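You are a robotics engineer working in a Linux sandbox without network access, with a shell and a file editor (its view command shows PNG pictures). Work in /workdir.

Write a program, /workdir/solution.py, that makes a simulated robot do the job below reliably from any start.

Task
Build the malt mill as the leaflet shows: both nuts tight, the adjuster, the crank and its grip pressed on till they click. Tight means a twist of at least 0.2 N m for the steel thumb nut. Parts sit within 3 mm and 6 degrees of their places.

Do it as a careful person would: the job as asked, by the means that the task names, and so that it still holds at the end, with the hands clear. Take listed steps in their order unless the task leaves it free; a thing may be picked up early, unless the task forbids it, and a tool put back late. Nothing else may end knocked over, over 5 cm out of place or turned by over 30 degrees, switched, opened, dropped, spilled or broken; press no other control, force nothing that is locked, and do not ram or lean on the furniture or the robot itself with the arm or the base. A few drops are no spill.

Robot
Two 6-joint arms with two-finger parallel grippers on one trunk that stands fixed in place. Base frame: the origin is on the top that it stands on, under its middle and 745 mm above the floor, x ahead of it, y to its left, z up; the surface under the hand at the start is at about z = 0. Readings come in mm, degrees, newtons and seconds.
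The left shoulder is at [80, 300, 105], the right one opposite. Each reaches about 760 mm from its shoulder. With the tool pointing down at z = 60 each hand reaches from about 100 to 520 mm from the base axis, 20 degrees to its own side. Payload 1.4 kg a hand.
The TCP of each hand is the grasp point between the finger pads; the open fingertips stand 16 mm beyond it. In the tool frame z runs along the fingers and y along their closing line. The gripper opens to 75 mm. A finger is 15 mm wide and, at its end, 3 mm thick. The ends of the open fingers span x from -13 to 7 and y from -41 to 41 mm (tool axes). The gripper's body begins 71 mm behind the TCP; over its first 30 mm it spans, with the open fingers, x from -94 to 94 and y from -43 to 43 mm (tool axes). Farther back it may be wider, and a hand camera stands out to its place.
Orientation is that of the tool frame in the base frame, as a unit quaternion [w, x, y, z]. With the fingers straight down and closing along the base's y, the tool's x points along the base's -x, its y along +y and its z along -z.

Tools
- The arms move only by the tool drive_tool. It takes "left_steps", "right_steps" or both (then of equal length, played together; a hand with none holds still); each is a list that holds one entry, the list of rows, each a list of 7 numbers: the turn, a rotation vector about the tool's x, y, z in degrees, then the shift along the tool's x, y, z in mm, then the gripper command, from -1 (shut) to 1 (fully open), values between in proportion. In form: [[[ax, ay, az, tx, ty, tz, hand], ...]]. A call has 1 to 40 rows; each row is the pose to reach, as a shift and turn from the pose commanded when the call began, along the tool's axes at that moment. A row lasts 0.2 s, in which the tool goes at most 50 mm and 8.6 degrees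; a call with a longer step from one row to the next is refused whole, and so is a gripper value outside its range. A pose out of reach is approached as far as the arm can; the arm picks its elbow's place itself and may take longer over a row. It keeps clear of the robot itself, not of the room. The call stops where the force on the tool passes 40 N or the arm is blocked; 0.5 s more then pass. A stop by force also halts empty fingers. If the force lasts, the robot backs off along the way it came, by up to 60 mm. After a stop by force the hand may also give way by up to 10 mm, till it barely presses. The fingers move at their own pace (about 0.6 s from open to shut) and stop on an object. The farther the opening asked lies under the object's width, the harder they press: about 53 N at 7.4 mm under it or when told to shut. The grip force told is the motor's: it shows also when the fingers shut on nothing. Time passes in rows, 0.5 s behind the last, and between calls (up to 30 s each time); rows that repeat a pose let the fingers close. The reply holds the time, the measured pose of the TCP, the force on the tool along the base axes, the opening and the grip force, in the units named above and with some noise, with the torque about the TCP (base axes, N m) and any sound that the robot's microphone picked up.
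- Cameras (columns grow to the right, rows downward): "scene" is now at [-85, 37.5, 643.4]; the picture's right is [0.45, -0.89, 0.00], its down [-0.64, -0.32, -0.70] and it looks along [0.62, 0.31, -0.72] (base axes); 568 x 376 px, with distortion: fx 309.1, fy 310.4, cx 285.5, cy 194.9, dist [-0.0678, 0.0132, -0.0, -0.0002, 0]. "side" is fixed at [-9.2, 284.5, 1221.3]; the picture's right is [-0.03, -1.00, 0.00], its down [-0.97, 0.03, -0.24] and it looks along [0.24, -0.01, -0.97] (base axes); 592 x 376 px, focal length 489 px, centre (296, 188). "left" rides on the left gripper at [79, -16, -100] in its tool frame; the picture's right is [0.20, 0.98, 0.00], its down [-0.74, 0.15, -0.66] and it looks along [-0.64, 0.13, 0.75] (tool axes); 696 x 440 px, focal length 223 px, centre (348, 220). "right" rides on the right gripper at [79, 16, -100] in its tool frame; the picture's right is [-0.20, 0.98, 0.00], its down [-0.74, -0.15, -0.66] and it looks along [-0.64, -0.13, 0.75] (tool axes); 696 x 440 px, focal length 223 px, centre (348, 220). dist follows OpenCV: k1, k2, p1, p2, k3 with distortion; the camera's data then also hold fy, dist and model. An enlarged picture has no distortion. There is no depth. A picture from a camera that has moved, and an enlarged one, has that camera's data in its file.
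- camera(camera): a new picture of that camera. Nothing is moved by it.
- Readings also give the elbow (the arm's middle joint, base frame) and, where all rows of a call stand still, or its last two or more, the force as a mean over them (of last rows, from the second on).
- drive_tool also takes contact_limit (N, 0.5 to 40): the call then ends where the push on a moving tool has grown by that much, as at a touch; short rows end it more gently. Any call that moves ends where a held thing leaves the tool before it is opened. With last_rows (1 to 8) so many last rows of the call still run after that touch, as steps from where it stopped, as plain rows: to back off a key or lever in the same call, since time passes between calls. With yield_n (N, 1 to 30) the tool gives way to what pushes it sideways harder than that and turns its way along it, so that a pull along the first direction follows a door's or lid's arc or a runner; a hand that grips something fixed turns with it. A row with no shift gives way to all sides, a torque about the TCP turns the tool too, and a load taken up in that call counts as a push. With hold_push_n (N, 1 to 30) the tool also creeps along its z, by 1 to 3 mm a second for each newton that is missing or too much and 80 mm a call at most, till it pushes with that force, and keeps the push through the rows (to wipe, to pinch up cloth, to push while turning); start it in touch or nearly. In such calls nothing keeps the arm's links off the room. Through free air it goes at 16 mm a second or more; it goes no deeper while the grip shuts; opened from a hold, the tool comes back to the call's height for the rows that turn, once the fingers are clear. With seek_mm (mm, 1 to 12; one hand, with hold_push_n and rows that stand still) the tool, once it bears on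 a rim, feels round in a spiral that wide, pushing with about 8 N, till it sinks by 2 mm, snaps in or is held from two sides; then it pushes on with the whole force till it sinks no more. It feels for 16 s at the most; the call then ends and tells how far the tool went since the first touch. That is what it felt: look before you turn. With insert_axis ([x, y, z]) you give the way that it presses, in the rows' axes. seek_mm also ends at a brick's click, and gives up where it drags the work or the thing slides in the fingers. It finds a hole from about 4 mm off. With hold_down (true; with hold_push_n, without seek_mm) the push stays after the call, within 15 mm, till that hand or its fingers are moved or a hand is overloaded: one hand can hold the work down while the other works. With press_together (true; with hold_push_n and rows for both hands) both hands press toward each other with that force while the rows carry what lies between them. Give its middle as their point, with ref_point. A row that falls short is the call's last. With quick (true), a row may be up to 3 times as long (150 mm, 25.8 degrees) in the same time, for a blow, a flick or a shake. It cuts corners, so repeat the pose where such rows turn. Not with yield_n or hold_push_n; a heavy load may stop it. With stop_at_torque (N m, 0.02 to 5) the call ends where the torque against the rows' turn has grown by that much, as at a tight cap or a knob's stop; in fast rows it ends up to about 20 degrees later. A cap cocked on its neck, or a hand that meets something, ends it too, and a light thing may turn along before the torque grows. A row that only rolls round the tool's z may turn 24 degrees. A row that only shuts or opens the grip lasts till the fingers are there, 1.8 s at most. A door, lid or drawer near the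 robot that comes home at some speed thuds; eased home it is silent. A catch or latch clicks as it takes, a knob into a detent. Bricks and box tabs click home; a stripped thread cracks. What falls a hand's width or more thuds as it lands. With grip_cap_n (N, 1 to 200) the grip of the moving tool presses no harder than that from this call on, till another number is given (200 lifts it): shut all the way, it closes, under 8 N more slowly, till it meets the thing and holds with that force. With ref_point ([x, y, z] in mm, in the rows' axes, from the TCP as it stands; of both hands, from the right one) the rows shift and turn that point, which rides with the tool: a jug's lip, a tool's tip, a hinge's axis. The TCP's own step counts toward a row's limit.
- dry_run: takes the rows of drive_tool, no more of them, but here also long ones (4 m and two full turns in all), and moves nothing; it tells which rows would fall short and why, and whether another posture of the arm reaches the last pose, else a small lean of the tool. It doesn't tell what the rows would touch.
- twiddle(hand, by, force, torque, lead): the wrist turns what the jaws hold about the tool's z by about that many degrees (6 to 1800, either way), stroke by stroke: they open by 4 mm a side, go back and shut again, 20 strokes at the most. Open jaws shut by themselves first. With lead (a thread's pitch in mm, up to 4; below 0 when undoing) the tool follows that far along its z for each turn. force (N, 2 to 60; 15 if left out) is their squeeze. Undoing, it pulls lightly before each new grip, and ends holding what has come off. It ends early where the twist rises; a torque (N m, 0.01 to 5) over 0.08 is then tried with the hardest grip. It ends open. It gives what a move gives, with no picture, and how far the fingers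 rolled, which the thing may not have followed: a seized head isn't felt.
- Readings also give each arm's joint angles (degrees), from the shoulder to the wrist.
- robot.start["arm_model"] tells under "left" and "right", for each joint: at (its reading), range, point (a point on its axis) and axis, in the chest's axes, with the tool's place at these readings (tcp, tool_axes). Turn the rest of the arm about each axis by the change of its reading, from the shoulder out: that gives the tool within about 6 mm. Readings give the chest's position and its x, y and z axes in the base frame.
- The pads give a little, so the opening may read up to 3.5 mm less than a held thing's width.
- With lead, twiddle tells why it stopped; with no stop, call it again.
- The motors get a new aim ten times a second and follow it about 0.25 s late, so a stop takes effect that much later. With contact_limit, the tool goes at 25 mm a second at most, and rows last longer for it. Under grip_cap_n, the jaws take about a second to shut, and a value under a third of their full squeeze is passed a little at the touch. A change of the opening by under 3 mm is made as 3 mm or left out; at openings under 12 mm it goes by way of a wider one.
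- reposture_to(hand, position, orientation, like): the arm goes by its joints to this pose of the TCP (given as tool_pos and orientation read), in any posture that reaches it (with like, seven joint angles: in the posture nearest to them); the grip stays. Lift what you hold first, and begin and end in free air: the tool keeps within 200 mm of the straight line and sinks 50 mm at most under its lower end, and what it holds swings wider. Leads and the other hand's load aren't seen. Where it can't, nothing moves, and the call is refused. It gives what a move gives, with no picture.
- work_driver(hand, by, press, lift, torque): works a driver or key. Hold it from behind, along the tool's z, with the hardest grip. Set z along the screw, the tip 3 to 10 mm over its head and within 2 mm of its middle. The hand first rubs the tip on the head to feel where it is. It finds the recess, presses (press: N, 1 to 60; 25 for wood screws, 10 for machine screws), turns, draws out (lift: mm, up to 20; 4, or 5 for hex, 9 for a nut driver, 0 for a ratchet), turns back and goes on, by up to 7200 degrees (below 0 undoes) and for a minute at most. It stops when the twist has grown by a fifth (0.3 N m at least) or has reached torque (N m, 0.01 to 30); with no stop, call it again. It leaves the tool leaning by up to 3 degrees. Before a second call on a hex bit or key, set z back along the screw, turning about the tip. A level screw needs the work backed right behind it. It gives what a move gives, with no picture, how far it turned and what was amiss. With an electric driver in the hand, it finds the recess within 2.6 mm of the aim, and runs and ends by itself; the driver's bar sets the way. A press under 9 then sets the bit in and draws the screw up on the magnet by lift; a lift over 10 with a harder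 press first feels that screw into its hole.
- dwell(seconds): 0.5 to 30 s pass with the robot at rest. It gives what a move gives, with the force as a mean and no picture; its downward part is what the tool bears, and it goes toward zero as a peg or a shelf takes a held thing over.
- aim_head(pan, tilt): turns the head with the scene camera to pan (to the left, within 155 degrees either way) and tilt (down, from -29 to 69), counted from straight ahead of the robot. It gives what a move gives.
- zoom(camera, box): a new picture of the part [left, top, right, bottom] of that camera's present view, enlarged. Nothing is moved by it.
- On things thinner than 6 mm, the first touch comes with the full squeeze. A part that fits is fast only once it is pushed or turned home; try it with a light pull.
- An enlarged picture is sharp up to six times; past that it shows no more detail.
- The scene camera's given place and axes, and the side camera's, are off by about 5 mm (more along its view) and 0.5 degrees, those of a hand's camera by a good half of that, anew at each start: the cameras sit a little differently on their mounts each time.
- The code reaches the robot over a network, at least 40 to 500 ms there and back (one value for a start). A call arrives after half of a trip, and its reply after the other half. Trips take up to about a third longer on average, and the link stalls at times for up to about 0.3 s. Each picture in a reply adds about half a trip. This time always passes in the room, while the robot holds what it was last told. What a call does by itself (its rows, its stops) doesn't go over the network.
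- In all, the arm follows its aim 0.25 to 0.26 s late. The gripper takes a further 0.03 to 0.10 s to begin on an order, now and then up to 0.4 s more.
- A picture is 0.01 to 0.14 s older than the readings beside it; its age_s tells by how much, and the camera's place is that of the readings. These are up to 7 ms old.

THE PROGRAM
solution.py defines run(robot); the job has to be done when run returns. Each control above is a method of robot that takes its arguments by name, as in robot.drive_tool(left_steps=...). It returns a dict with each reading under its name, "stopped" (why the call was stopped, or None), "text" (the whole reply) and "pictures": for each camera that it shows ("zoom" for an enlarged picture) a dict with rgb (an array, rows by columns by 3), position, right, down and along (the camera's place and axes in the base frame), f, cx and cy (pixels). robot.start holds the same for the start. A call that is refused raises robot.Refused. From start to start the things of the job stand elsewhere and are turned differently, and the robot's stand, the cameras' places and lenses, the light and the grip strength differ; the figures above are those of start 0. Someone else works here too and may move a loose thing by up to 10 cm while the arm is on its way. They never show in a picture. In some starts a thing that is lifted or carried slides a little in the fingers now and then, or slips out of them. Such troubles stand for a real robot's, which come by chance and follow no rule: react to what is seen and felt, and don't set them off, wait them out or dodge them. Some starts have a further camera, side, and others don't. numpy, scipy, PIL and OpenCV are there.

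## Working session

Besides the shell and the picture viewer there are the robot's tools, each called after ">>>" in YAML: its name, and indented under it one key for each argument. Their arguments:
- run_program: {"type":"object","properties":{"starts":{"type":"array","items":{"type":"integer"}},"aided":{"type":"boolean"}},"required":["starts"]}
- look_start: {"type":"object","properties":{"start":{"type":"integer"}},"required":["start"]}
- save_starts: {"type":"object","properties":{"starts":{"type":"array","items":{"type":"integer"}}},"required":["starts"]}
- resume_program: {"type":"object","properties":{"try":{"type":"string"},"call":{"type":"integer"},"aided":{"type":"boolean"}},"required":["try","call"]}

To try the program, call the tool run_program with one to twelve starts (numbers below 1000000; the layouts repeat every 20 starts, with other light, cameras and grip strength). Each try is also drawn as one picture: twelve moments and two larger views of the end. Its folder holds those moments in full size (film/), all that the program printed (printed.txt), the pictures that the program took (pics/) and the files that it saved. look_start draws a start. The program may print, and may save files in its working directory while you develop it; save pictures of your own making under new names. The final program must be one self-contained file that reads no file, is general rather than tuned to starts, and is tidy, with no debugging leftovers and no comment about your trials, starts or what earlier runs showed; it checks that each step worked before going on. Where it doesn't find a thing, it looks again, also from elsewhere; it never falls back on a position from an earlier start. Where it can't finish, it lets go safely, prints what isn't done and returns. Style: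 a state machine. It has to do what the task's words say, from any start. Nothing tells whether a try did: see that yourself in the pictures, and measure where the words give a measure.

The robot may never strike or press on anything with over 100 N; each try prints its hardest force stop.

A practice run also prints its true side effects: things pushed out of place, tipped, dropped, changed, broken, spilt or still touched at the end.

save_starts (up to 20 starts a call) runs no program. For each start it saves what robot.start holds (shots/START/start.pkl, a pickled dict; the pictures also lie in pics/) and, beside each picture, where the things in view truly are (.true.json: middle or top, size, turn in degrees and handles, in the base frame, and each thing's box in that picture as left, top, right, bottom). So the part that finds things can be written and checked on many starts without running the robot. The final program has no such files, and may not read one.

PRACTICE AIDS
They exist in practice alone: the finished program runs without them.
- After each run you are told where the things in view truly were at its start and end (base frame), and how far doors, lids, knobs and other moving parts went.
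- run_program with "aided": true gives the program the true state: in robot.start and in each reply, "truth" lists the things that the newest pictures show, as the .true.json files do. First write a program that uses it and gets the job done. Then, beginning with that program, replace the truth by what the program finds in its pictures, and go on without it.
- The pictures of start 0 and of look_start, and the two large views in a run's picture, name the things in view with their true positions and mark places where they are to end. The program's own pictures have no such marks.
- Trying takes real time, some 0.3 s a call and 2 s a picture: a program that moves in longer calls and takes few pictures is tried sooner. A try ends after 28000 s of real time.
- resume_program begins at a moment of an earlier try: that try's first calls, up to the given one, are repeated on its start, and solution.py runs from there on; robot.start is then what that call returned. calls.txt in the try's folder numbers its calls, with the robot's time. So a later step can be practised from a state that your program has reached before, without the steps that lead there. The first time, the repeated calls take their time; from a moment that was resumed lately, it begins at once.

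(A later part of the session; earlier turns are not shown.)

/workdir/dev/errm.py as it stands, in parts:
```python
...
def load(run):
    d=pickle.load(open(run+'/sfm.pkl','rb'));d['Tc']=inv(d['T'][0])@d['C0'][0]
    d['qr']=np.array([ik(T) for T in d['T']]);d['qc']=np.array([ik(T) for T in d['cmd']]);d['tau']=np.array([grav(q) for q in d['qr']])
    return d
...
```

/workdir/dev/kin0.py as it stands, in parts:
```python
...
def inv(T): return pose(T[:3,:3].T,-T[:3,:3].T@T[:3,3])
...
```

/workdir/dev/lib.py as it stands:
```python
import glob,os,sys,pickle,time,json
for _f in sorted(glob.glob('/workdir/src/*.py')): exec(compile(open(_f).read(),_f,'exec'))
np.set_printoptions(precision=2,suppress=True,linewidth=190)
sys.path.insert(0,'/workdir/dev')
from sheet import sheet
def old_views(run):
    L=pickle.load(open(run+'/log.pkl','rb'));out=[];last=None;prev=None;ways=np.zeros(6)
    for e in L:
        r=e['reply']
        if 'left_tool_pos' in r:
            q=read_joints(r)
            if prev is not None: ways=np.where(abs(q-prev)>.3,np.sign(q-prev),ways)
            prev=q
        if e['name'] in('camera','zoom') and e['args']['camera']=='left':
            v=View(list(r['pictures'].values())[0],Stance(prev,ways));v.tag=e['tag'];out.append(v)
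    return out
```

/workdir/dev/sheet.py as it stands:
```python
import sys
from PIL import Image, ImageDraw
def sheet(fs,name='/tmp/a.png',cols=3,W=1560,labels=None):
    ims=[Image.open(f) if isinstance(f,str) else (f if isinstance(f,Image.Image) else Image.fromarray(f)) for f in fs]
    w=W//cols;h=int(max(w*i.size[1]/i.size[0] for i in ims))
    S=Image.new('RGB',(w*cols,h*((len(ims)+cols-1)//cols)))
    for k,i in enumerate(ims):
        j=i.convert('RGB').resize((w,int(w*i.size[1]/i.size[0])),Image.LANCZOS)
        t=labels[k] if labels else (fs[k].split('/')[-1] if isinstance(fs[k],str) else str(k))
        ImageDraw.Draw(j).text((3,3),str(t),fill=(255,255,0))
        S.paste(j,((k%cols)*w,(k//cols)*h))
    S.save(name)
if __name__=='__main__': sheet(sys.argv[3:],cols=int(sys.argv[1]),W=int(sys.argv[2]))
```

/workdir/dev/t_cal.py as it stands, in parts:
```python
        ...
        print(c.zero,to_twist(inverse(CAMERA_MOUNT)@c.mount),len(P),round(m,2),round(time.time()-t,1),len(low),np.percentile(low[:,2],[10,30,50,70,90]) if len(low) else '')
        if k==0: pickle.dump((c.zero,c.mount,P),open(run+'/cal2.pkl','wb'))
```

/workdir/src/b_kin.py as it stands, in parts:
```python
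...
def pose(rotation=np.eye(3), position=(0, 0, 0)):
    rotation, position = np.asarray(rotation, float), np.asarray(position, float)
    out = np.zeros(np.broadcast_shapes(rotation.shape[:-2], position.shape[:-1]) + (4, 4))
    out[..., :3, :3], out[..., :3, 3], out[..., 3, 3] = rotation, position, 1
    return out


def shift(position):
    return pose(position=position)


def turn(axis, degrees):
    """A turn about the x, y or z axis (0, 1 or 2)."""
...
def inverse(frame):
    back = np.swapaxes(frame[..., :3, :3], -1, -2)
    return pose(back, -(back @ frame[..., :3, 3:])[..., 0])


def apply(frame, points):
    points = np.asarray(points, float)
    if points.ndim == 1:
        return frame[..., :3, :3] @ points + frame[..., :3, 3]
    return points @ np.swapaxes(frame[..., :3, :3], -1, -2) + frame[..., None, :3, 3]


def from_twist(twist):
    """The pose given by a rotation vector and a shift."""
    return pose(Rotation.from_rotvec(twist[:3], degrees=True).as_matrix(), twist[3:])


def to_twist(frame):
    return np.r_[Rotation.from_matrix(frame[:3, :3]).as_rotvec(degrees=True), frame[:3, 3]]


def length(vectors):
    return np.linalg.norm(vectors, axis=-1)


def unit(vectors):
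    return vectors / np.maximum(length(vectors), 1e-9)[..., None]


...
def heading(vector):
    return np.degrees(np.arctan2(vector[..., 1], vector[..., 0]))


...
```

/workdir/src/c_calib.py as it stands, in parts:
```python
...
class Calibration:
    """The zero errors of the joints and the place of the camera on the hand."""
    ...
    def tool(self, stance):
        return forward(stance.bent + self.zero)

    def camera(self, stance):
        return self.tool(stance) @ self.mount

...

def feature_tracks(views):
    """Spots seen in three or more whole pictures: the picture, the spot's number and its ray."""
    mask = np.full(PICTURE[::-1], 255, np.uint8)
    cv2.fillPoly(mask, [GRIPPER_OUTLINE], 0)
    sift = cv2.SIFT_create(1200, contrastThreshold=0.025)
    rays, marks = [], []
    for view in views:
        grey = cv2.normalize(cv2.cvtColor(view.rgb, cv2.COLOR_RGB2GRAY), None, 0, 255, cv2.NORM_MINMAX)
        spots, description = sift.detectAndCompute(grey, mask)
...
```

```bash
cd /workdir && cp src/c_calib.py dev/old_sift_calib.py
python3 - <<'E'
s=open('/workdir/src/c_calib.py').read()
open('/workdir/src/c_calib.py','w').write(s[:s.index('def feature_tracks')].rstrip()+'\n')
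E
cat > src/d_shapes.py <<'E'


# ---------------------------------------------------------------- shapes

@dataclass
class Solid:
    """A box or a cylinder along z, with round holes (x, y, radius, from z, to z) along z."""
    centre: np.ndarray
    half: np.ndarray
    is_round: bool
    holes: tuple = ()

    def distance(self, points):
        """How far the points lie outside; the holes count as filled."""
        offset = np.abs(points - self.centre)
        if self.is_round:
            over = np.stack([np.hypot(offset[..., 0], offset[..., 1]), offset[..., 2]], -1) - self.half[1:]
        else:
            over = offset - self.half
        return length(np.maximum(over, 0)) + np.minimum(over.max(-1), 0)

    def hides(self, points, eye, margin):
        """Whether the solid, grown by the margin, lies between each point and the eye."""
        start, way, half = points - self.centre, eye - points + 1e-9, self.half + margin
        ends = (np.array([-half, half])[:, None] - start) / way
        enter, leave = np.maximum(ends.min(0).max(1), 0), np.minimum(ends.max(0).min(1), 1)
        if self.is_round:
            a, b = np.sum(way[:, :2] ** 2, 1), np.sum(way[:, :2] * start[:, :2], 1)
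            root = np.sqrt(np.maximum(b * b - a * (np.sum(start[:, :2] ** 2, 1) - half[0] ** 2), 0))
            enter, leave = np.maximum(enter, (-b - root) / a), np.minimum(leave, (-b + root) / a)
        hidden = enter < leave
        for x, y, radius, low, high in self.holes:
            passes = True
            for step in (enter, leave):
                at = points + way * step[:, None]
                passes &= (np.hypot(at[:, 0] - x, at[:, 1] - y) < radius - margin) & (at[:, 2] > low) & (at[:, 2] < high)
            hidden &= ~passes
        return hidden


class Shape:
    """Solids, and the edges by which a picture shows them."""

    def __init__(self):
        self.solids, self.lines, self.circles, self.barrels = [], [], [], []

    def box(self, centre, size, holes=()):
        centre, half = np.array(centre, float), np.array(size) / 2
        self.solids.append(Solid(centre, half, False, tuple((x, y, r, -1e3, 1e3) for x, y, r in holes)))
        for axis, a, b in itertools.product(range(3), (-1, 1), (-1, 1)):
            self.lines.append([centre + half * np.roll([end, a, b], axis) for end in (-1, 1)])
        self.circles += [(x, y, centre[2] + side * half[2], r) for x, y, r in holes for side in (-1, 1)]
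        return self

    def lathe(self, profile, at=(0, 0), bore=None):
        """A turned body from its (radius, z) outline, bottom first, and its bore (radius, from z, to z)."""
        holes = ()
        if bore:
            holes = ((*at, bore[0], bore[1] - 0.1, bore[2] + 0.1),)
            self.circles += [(*at, z, bore[0]) for z in bore[1:] if z in (profile[0][1], profile[-1][1])]
        self.circles += [(*at, z, radius) for radius, z in profile]
        for (r0, z0), (r1, z1) in zip(profile, profile[1:]):
            if z1 > z0:
                radius = min(r0, r1)
                self.solids.append(Solid(np.array([*at, (z0 + z1) / 2]), np.array([radius, radius, (z1 - z0) / 2]),
                                         True, holes))
                if r0 == r1:
                    self.barrels.append((*at, z0, z1, radius))
        return self

    def bounds(self):
        corners = np.array([solid.centre + side * solid.half for solid in self.solids for side in (-1, 1)])
        return corners.min(0), corners.max(0)

    def distance(self, points):
        return np.min([solid.distance(points) for solid in self.solids], 0)

    def hides(self, points, eye, margin=-0.15):
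        hidden = np.zeros(len(points), bool)
        for solid in self.solids:
            hidden |= solid.hides(points, eye, margin)
        return hidden

    def edges(self, eye, spacing):
        """Points along all edges and along the flanks of the barrels as seen from the eye, and their directions."""
        lines, points, ways = list(self.lines), [], []
        for x, y, low, high, radius in self.barrels:
            towards = eye[:2] - (x, y)
            if length(towards) > radius:
                for side in (-1, 1):
                    angle = np.arctan2(towards[1], towards[0]) + side * np.arccos(radius / length(towards))
                    lines.append([np.array([x + radius * np.cos(angle), y + radius * np.sin(angle), z])
                                  for z in (low, high)])
        for start, end in lines:
            count = max(int(length(end - start) / spacing), 1)
            points.append(start + np.outer((np.arange(count) + 0.5) / count, end - start))
            ways.append(np.tile(unit(end - start), (count, 1)))
        for x, y, z, radius in self.circles:
            angle = np.linspace(0, 2 * np.pi, max(int(2 * np.pi * radius / spacing), 12), endpoint=False)
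            points.append(np.c_[x + radius * np.cos(angle), y + radius * np.sin(angle), np.full(len(angle), z)])
            ways.append(np.c_[-np.sin(angle), np.cos(angle), 0 * angle])
        return np.concatenate(points), np.concatenate(ways)
E
cat > src/e_vision.py <<'E'


# ---------------------------------------------------------------- fitting shapes to pictures

class View:
    """A picture of the hand's camera, with the pose of the camera and the things that may hide others in it."""

    def __init__(self, picture, stance, opening=75.0):
        self.rgb, self.focal, self.stance, self.opening = picture["rgb"], picture["f"], stance, opening
        self.centre = np.array([picture["cx"], picture["cy"]]) - 0.5
        self.size = np.array(self.rgb.shape[1::-1])
        self.smooth = cv2.GaussianBlur(self.rgb.astype(np.float32), (0, 0), 0.8)
        self.grain = max(np.median(length(np.diff(self.smooth[::4], axis=1))), 0.25)
        self.camera = self.tool = None
        self.blockers = []

    def place(self, calibration):
        self.tool, self.camera = calibration.tool(self.stance), calibration.camera(self.stance)
        return self

    def project(self, points):
        local = (points - self.camera[:3, 3]) @ self.camera[:3, :3]
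        return local[..., :2] / np.maximum(local[..., 2:], 1) * self.focal + self.centre

    def mm_per_pixel(self, point):
        local = apply(inverse(self.camera), point)
        return max(local[2], 20) / self.focal

    def shows(self, points, border=3):
        """Whether the points lie in the picture and neither the gripper nor a blocker hides them."""
        pixels = self.project(points)
        seen = np.all((pixels > border) & (pixels < self.size - 1 - border), 1)
        seen &= (points - self.camera[:3, 3]) @ self.camera[:3, 2] > 20
        to_tool = inverse(self.tool)
        seen[seen] = ~gripper_hides(apply(to_tool, points[seen]), apply(to_tool, self.camera[:3, 3]), self.opening)
        for shape, frame in self.blockers:
            back = inverse(frame)
            seen[seen] = ~shape.hides(apply(back, points[seen]), apply(back, self.camera[:3, 3]), 0.5)
        return seen

    def outline(self, shape, frame, spacing):
        """The visible edge points of a shape, their pixels, and the normals of the edges in the picture."""
        eye = apply(inverse(frame), self.camera[:3, 3])
        points, ways = shape.edges(eye, spacing)
        clear = ~shape.hides(points, eye)
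        points, ways = apply(frame, points[clear]), ways[clear] @ frame[:3, :3].T
        seen = self.shows(points) & (points[:, 2] > -3 - 1e3 * (frame[2, 3] < -50))
        points, ways = points[seen], ways[seen]
        pixels = self.project(points)
        along = self.project(points + 0.1 * ways) - pixels
        long_enough = length(along) > 0.025 / self.mm_per_pixel(frame[:3, 3])
        return points[long_enough], pixels[long_enough], unit(along[long_enough]) @ [[0, 1], [-1, 0]]

    def steps(self, pixels, normals, reach):
        """Where the colour steps along each normal, and how clearly (0 to 1; 0 where it does not)."""
        offsets = np.arange(-reach - 2, reach + 3, dtype=np.float32)
        along = normals @ [[0, 1], [-1, 0]]
        colours = 0
        for side in (-2, 0, 2):
            at = (pixels + side * along)[:, None] + offsets[:, None] * normals[:, None]
            colours = colours + cv2.remap(self.smooth, at.astype(np.float32), None, cv2.INTER_LINEAR,
                                          borderMode=cv2.BORDER_REPLICATE) / 3
        slope = length(colours[:, 2:] - colours[:, :-2]) / 2
        left, middle, right = slope[:, :-2], slope[:, 1:-1], slope[:, 2:]
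        peak = (middle > left) & (middle >= right)
        where = offsets[2:-2] + np.where(peak, (right - left) / np.maximum(2 * (2 * middle - left - right), 1e-6), 0)
        return where, peak * middle ** 2 / (middle ** 2 + (3 * self.grain) ** 2)


FINGER_SIDES = np.array([[1, 0, 0, 8.5], [0, 0, 1, 18], [-0.69, 0, 0.72, 24], [0, 0, -1, 75], [-1, 0, 0, 97],
                         [0, -1, 0, 1.0], [0, 0.94, 0.34, 10.5], [0, 1, 0, 29]])


def gripper_hides(points, eye, opening):
    """Whether a finger or the gripper's body lies between the points and the eye, all in the tool frame."""
    hidden = Solid(np.array([-44, 0, -105]), np.array([54, 48, 37]), False).hides(points, eye, 0)
    for side in (-1, 1):
        start, end = [p * [1, side, 1] - [0, opening / 2, 0] for p in (points, eye)]
        room = FINGER_SIDES[:, 3] - start @ FINGER_SIDES[:, :3].T
        rate = (end - start) @ FINGER_SIDES[:, :3].T + 1e-9
        enter = np.where(rate < 0, room / rate, 0).max(1, initial=0)
        hidden |= enter < np.where(rate > 0, room / rate, 1).min(1, initial=1)
    return hidden


def pixel_slopes(view, points, normals, pivot):
    """How far each point crosses its edge in the picture for each degree and mm of a twist about the pivot."""
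    local = (points - view.camera[:3, 3]) @ view.camera[:3, :3]
    push = np.c_[normals, -np.sum(normals * local[:, :2], 1) / local[:, 2]] * view.focal / local[:, 2:]
    push = push @ view.camera[:3, :3].T
    return np.c_[np.radians(np.cross(points - pivot, push)), push]


def nudge(frame, twist):
    """The frame turned about its own origin and shifted, both along the base axes."""
    step = from_twist(twist)
    return pose(step[:3, :3] @ frame[:3, :3], frame[:3, 3] + step[:3, 3])


def offset_from(frame, origin):
    return np.r_[to_twist(frame @ inverse(origin))[:3], frame[:3, 3] - origin[:3, 3]]


@dataclass
class Fit:
    frame: np.ndarray
    support: float
    points: int
    information: np.ndarray


def refine(shape, frame, views, spread, tolerances=(2.0, 1.0, 0.5, 0.3), prior=None):
    """Moves a shape till its edges lie on those of the pictures.

    The spread says how far it may go from the prior: six standard deviations, or their covariance.
    The support is the share of the visible edges found, beyond what chance gives.
    """
    prior = frame if prior is None else prior
    stiffness = np.linalg.inv(np.diag(np.square(spread, dtype=float)) if np.ndim(spread) == 1 else spread)
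    spacing = np.clip(length(np.subtract(*shape.bounds())) / 50, 1.2, 6)
    support, count, information = 0.0, 0, np.zeros((6, 6))
    for tolerance in tolerances:
        evidence = []
        for view in views:
            points, pixels, normals = view.outline(shape, frame, spacing)
            if len(points) >= 8:
                scale = view.mm_per_pixel(points.mean(0))
                width = max(tolerance / scale, 0.7)
                evidence.append((pixel_slopes(view, points, normals, frame[:3, 3]), width, scale,
                                 *view.steps(pixels, normals, int(max(2.5 * width, 5)))))
        if not evidence:
            return Fit(frame, 0.0, 0, information)
        twist, away = np.zeros(6), offset_from(frame, prior)
        for _ in range(5):
            information, pull, found, count = np.zeros((6, 6)), np.zeros(6), 0.0, 0
            for slopes, width, scale, where, clarity in evidence:
                merit = clarity * np.exp(-0.5 * ((where - (slopes @ twist)[:, None]) / width) ** 2)
                rows, best = np.arange(len(where)), merit.argmax(1)
                noise = (max(0.4 * width, 0.15 / scale)) ** 2 * max(len(rows) / 30, 1)
                weighted = slopes.T * merit[rows, best] / noise
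                information += weighted @ slopes
                pull += weighted @ where[rows, best]
                found += merit[rows, best].sum() - 0.5 * np.minimum(2.5 * width * clarity.mean(1), 1).sum()
                count += len(rows)
            twist = np.linalg.solve(information + stiffness, pull - stiffness @ away)
        frame, support = nudge(frame, twist), found / count
    return Fit(frame, support, count, information)
E
cat >> dev/lib.py <<'E'
def overlay(v,items,zoom=1,crop=None,spacing=1.5):
    im=cv2.resize((255*(v.rgb/255.)**.75).astype('u1'),None,fx=zoom,fy=zoom,interpolation=cv2.INTER_CUBIC);allp=[]
    for k,(sh,fr) in enumerate(items):
        _,px,_=v.outline(sh,fr,spacing);px=(px+.5)*zoom-.5;allp.append(px)
        for p in px: cv2.circle(im,tuple(map(int,np.round(p*8))),4,[(0,255,255),(255,0,255),(0,255,0),(255,255,0)][k%4],-1,cv2.LINE_AA,3)
    if crop and sum(map(len,allp)):
        p=np.concatenate(allp);c=(p.min(0)+p.max(0))/2;h=max((np.ptp(p,axis=0)/[1.4,1]).max()/2*crop,20)
        im=cv2.getRectSubPix(im,(int(2.8*h),int(2*h)),tuple(map(float,c)))
    return im
def truth(start):
    out={}
    for c in('scene','side','left','right'):
        for t in json.load(open(f'/workdir/shots/{start%20}/pics/000_{c}.true.json'))['things']: out[(t['name'],*t['centre'])]=t
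    return list(out.values())
E
cat > dev/dims.py <<'E'
from lib import *
def cal_of(run):
    z,m,P=pickle.load(open(run+'/cal2.pkl','rb'));return Calibration(z,m)
def fit_dims(build,p0,frame,views,spread,tols=(2,1.5,1,.7,.5,.3,.3),psd=3,per_view=None,spacing=1.5):
    names=list(p0);x=np.array([p0[n] for n in names],float);x0=x.copy();f0=frame;n=len(x);nv=len(views)
    shifts=np.zeros((nv,6))
    for tol in tols:
        sh=build(**dict(zip(names,x)));N=n+6+6*nv;ev=[]
        for i,v in enumerate(views):
            fr=nudge(frame,shifts[i]);eye=apply(inverse(fr),v.camera[:3,3]);P,W=sh.edges(eye,spacing)
            ok=~sh.hides(P,eye);Pw=apply(fr,P);ok&=v.shows(Pw)
            px=v.project(Pw);al=v.project(Pw+.1*W@fr[:3,:3].T)-px;sc=v.mm_per_pixel(fr[:3,3]);ok&=length(al)>.025/sc
            if ok.sum()<8: continue
            nr=(unit(al)@[[0,1],[-1,0]])[ok];J=np.zeros((ok.sum(),N));S=pixel_slopes(v,Pw[ok],nr,fr[:3,3]);J[:,n:n+6]=S;J[:,n+6+6*i:n+12+6*i]=S
            for k in range(n):
                for h in(1e-4,-1e-4):
                    y=x.copy();y[k]+=h;P2=build(**dict(zip(names,y))).edges(eye,spacing)[0]
                    if len(P2)==len(P): J[:,k]=((v.project(apply(fr,P2[ok]))-px[ok])*nr).sum(1)/h;break
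            w=max(tol/sc,.7);ev.append((J,w,sc,*v.steps(px[ok],nr,int(max(2.5*w,5)))))
        pv=per_view if per_view is not None else [.06]*3+[.5]*3
        K=1/np.r_[np.full(n,psd),spread,np.tile(pv,nv)]**2;away=np.r_[x-x0,offset_from(frame,f0),shifts.ravel()];d=np.zeros(N)
        for it in range(6):
            H=np.diag(K);g=-K*away;sup=[]
            for J,w,sc,wh,cl in ev:
                m=cl*np.exp(-.5*((wh-(J@d)[:,None])/w)**2);r=np.arange(len(m));b=m.argmax(1);W=J.T*m[r,b]/max(.4*w,.15/sc)**2/3
                H+=W@J;g+=W@wh[r,b];sup.append(m[r,b].mean())
            d=np.linalg.solve(H,g)
        x+=d[:n];frame=nudge(frame,d[n:n+6]);shifts+=d[n+6:].reshape(-1,6)
    sd=np.sqrt(np.diag(np.linalg.inv(H)))[:n]
    print(' '.join(f'{a}={b:.2f}({c:.2f})' for a,b,c in zip(names,x,sd)),'| pos',frame[:3,3],'z',frame[:3,2],'yaw %.1f'%heading(frame[:3,0]),'sup %.2f'%np.mean(sup),len(ev),'shift rms',shifts.std(0)[3:])
    return build(**dict(zip(names,x))),frame,shifts
E
cat > dev/d1.py <<'E'
from dims import *
c=cal_of('runs/007_start0');V=[v.place(c) for v in old_views('runs/007_start0') if v.tag=='cal'];Z=[v.place(c) for v in old_views('runs/008_start0')]
def plate(L=156,W=54,T=10,h=17,r=8.5,g=58,r1=5,r2=5): return Shape().box((0,0,0),(L,W,T),[(h,0,r),(-h,0,r),(g,0,r1),(-g,0,r2)])
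def base(BL=190,BW=100,BT=12,L=156,W=54,T=10,h=17,r=8.5,g=58,rr=4,top=140):
    s=Shape().box((0,0,BT/2),(BL,BW,BT)).box((0,0,BT+T/2),(L,W,T),[(h,0,r),(-h,0,r)])
    for k in(-1,1): s.lathe([(rr,BT+T),(rr,top-1),(rr-1,top)],(k*g,0))
    return s
F=shift([460,320,27])@turn(2,90);B=shift([305,320,12])@turn(2,90)
d=[length(v.camera[:3,3]-B[:3,3])+1e3*(1-v.shows(apply(B,np.array([[95,50,0],[-95,50,0],[95,-50,0],[-95,-50,0]]))).mean()) for v in V];o=np.argsort(d)
sheet([overlay(V[i],[(plate(),F),(base(),B)],2,1.3,3) for i in o[:4]],cols=2,W=1400)
E
python3 dev/d1.py
```

```text
(no output)
```

View /tmp/a.png

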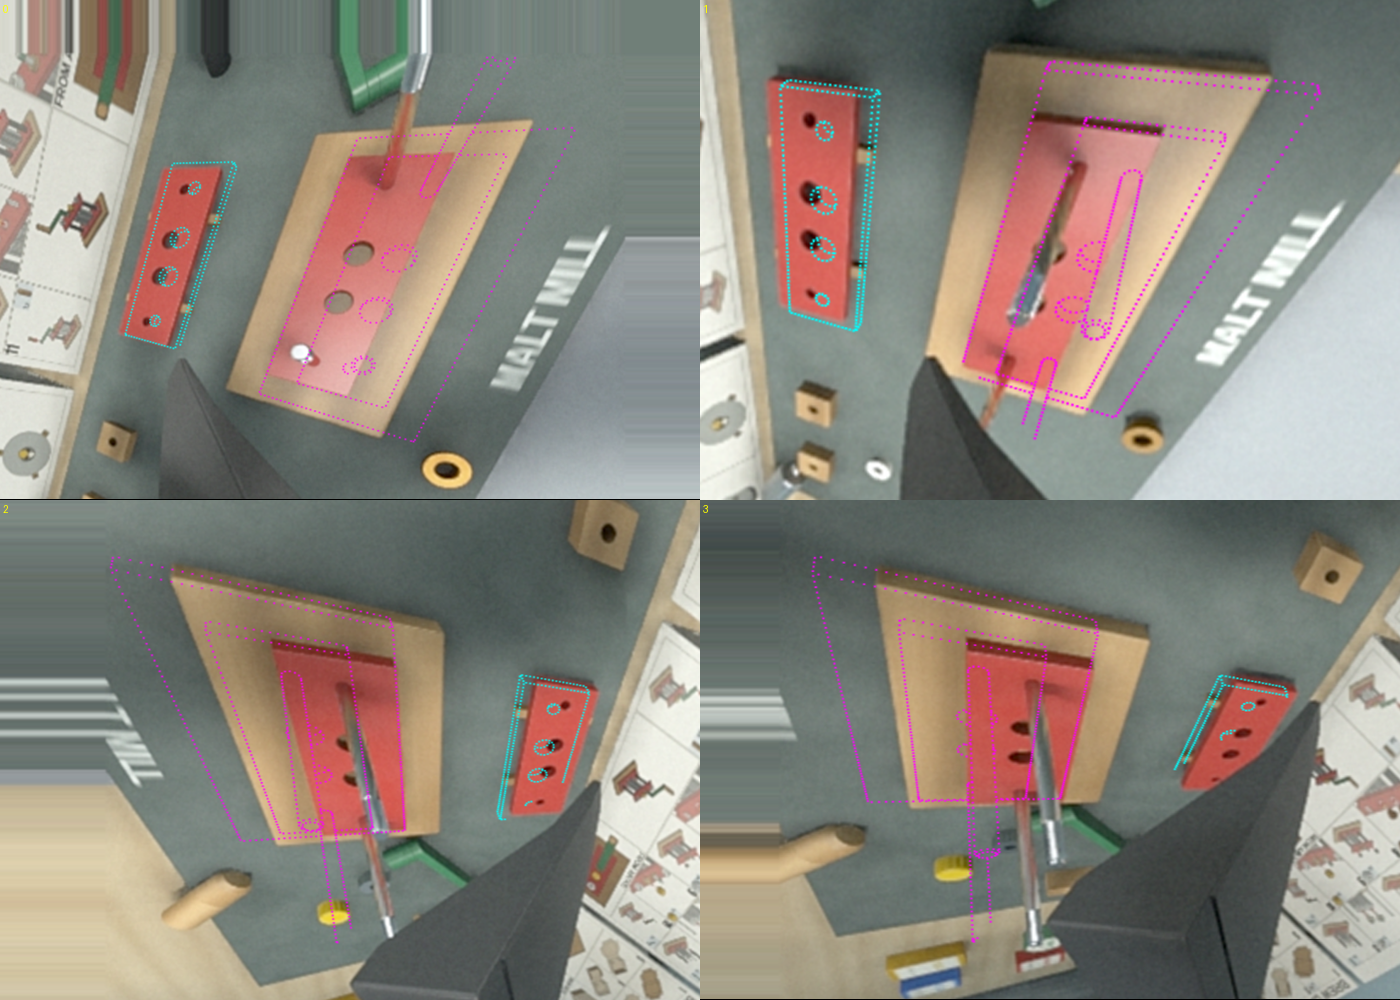

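```bash
cd /workdir && cat > dev/d1.py <<'E'
from dims import *
def plate(L=156,W=54,T=10,h=17,r=8.5,g=58,r1=5,r2=5): return Shape().box((0,0,0),(L,W,T),[(h,0,r),(-h,0,r),(g,0,r1),(-g,0,r2)])
def base(BL=190,BW=100,BT=12,L=156,W=54,T=10,h=17,r=8.5,g=58,rr=4,top=140):
    s=Shape().box((0,0,BT/2),(BL,BW,BT)).box((0,0,BT+T/2),(L,W,T),[(h,0,r),(-h,0,r)])
    for k in(-1,1): s.lathe([(rr,BT+T),(rr,top-1),(rr-1,top)],(k*g,0))
    return s
import inspect
def dflt(f): return {k:v.default for k,v in inspect.signature(f).parameters.items()}
if __name__=='__main__':
  for run in('runs/007_start0','runs/007_start24'):
    c=cal_of(run);V=[v.place(c) for v in old_views(run) if v.tag=='cal']
    F=shift([468,320,27])@turn(2,90);B=shift([326,320,12])@turn(2,90)
    V=[v for v in V if length(v.camera[:3,3]-B[:3,3])<400]
    F=refine(plate(),F,V,[2,2,2,10,10,10],(8,6,4,3,2,1)).frame;B=refine(base(),B,V,[2,2,2,10,10,10],(8,6,4,3,2,1)).frame
    sp,F,_=fit_dims(plate,dflt(plate),F,V,[1,1,1,5,5,5],spacing=3)
    sb,B,sh=fit_dims(base,dflt(base),B,V,[1,1,1,5,5,5],spacing=3,tols=(4,3,2,1.5,1,.7,.5,.5),psd=10)
  d=[length(v.camera[:3,3]-B[:3,3])+1e3*(1-v.shows(apply(B,np.array([[95,50,0],[-95,50,0],[95,-50,0],[-95,-50,0]]))).mean()) for v in V];o=np.argsort(d)
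  sheet([overlay(V[i],[(sp,F),(sb,B)],2,1.2,3) for i in o[[0,3,6,9]]],cols=2,W=1400)
E
python3 dev/d1.py
```

```text
L=156.11(0.14) W=54.62(0.09) T=0.00(0.04) h=16.46(0.04) r=7.10(0.03) g=59.89(0.06) r1=3.61(0.05) r2=3.70(0.03) | pos [471.7  319.63  25.98] z [ 0.01 -0.    1.  ] yaw 90.3 sup 0.95 24 shift rms [0.3  0.58 0.36]
BL=199.15(0.16) BW=109.31(0.09) BT=0.35(0.05) L=155.34(0.13) W=53.63(0.05) T=12.62(0.05) h=16.49(0.03) r=8.14(0.02) g=59.95(0.05) rr=3.70(0.01) top=135.84(0.13) | pos [326.9  319.23  24.87] z [ 0.02 -0.    1.  ] yaw 90.3 sup 0.82 25 shift rms [0.37 0.36 0.72]
L=156.02(0.13) W=51.24(0.13) T=0.18(0.06) h=19.50(0.10) r=7.01(0.06) g=57.77(0.12) r1=6.79(0.10) r2=6.96(0.09) | pos [477.02 315.69  26.51] z [-0.  0.  1.] yaw 89.7 sup 0.46 22 shift rms [0.82 0.42 0.6 ]
BL=198.92(0.15) BW=109.20(0.08) BT=0.52(0.06) L=155.23(0.12) W=53.57(0.04) T=12.69(0.04) h=16.48(0.03) r=8.16(0.02) g=59.97(0.05) rr=3.75(0.01) top=134.46(0.13) | pos [311.21 316.68  25.85] z [0.02 0.   1.  ] yaw 89.7 sup 0.84 23 shift rms [0.28 0.34 0.4 ]
```

View /tmp/a.png

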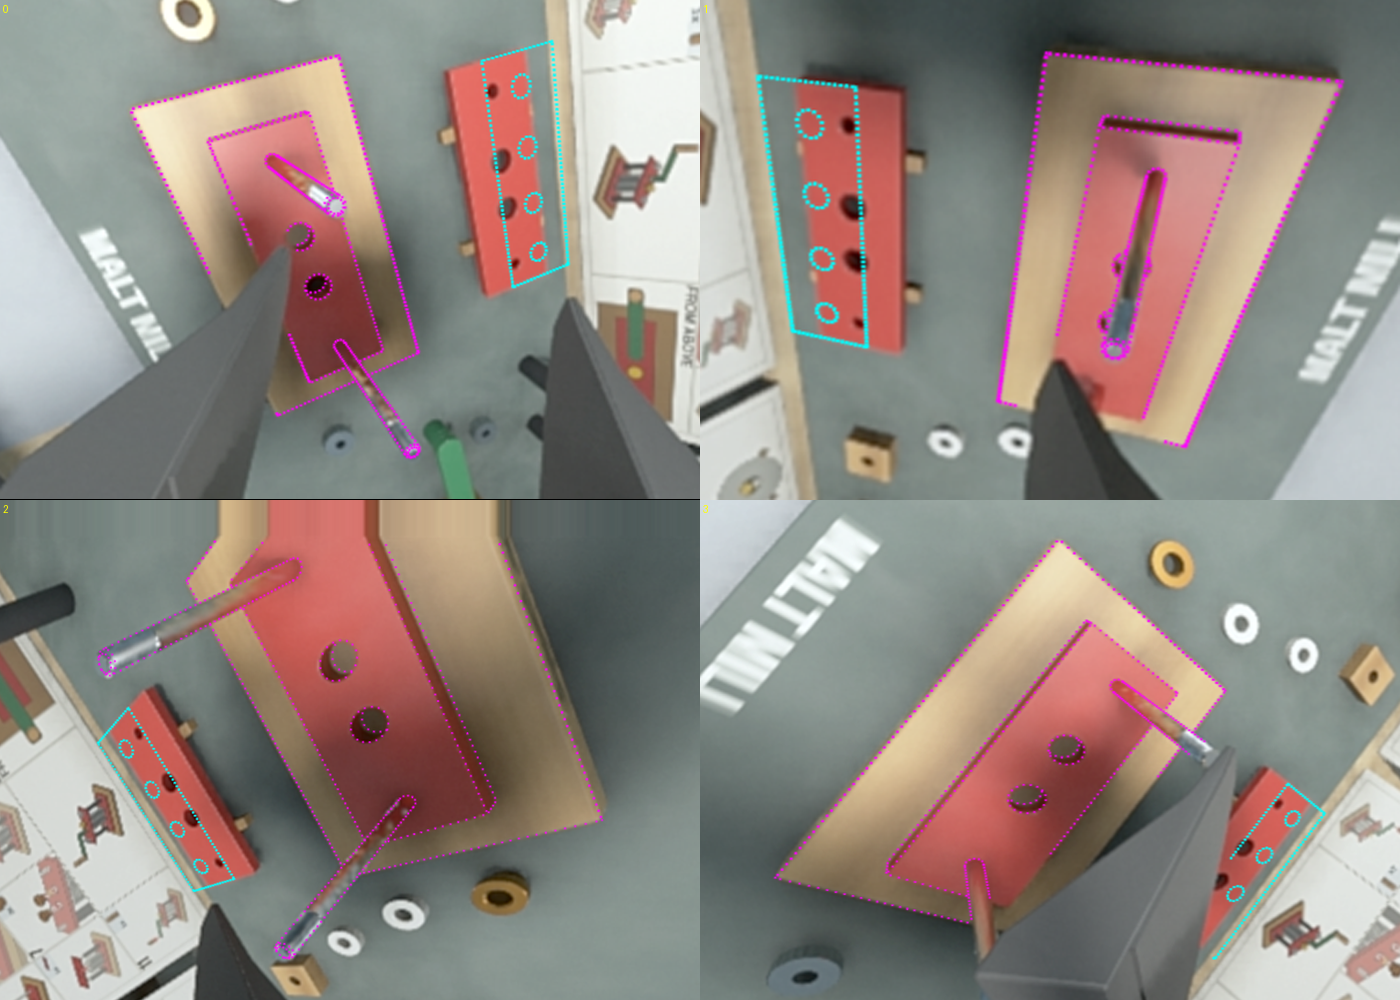

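```bash
cd /workdir && ls -la . src dev runs && wc -l src/* dev/*.py
```

```text
.:
total 44
drwxr-xr-x  8 agent agent 4096 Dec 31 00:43 .
drwxr-xr-x 22 root  root  4096 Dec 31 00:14 ..
drwxr-xr-x  3 agent agent 4096 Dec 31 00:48 dev
drwxr-xr-x  2 agent agent 4096 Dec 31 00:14 pics
drwxr-xr-x  9 agent agent 4096 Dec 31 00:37 runs
drwxr-xr-x 32 agent agent 4096 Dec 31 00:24 shots
-rw-r--r--  1 agent agent 5899 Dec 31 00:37 solution.py
drwxr-xr-x  2 agent agent 4096 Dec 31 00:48 src
drwxr-xr-x  3 agent agent 4096 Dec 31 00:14 start0

dev:
total 84
drwxr-xr-x 3 agent agent 4096 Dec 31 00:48 .
drwxr-xr-x 8 agent agent 4096 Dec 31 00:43 ..
drwxr-xr-x 2 agent agent 4096 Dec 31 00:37 __pycache__
-rw-r--r-- 1 agent agent  449 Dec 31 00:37 cal0.py
-rw-r--r-- 1 agent agent 1299 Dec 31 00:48 d1.py
-rw-r--r-- 1 agent agent 2170 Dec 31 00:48 dims.py
-rw-r--r-- 1 agent agent 1343 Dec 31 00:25 e1.py
-rw-r--r-- 1 agent agent 1798 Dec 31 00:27 e2.py
-rw-r--r-- 1 agent agent 2817 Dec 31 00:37 e3.py
-rw-r--r-- 1 agent agent 2191 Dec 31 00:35 errm.py
-rw-r--r-- 1 agent agent 1248 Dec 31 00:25 exp0.py
-rw-r--r-- 1 agent agent 1129 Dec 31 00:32 g1.py
-rw-r--r-- 1 agent agent 1891 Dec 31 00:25 kin0.py
-rw-r--r-- 1 agent agent 1626 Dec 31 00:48 lib.py
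-rw-r--r-- 1 agent agent 5427 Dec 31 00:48 old_sift_calib.py
-rw-r--r-- 1 agent agent 4233 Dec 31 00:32 sfm.py
-rw-r--r-- 1 agent agent  758 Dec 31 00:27 sheet.py
-rw-r--r-- 1 agent agent  664 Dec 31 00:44 t_cal.py
-rw-r--r-- 1 agent agent  492 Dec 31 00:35 trk.py

runs:
total 36
drwxr-xr-x 9 agent agent 4096 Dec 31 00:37 .
drwxr-xr-x 8 agent agent 4096 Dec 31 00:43 ..
drwxr-xr-x 3 agent agent 4096 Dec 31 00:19 002_start1
drwxr-xr-x 4 agent agent 4096 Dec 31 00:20 003_start0
drwxr-xr-x 4 agent agent 4096 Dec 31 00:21 004_start0
drwxr-xr-x 4 agent agent 4096 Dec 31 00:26 006_start0
drwxr-xr-x 4 agent agent 4096 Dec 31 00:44 007_start0
drwxr-xr-x 4 agent agent 4096 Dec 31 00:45 007_start24
drwxr-xr-x 4 agent agent 4096 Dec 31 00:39 008_start0

src:
total 40
drwxr-xr-x 2 agent agent 4096 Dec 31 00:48 .
drwxr-xr-x 8 agent agent 4096 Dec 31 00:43 ..
-rw-r--r-- 1 agent agent  386 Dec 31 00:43 a_head.py
-rw-r--r-- 1 agent agent 6700 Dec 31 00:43 b_kin.py
-rw-r--r-- 1 agent agent 1336 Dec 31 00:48 c_calib.py
-rw-r--r-- 1 agent agent 5071 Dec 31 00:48 d_shapes.py
-rw-r--r-- 1 agent agent 7576 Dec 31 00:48 e_vision.py
   13 src/a_head.py
  169 src/b_kin.py
   36 src/c_calib.py
  102 src/d_shapes.py
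  147 src/e_vision.py
    8 dev/cal0.py
   18 dev/d1.py
   31 dev/dims.py
   20 dev/e1.py
   34 dev/e2.py
   41 dev/e3.py
   39 dev/errm.py
   28 dev/exp0.py
   21 dev/g1.py
   37 dev/kin0.py
   30 dev/lib.py
  106 dev/old_sift_calib.py
   68 dev/sfm.py
   13 dev/sheet.py
   10 dev/t_cal.py
    9 dev/trk.py
  980 total
```

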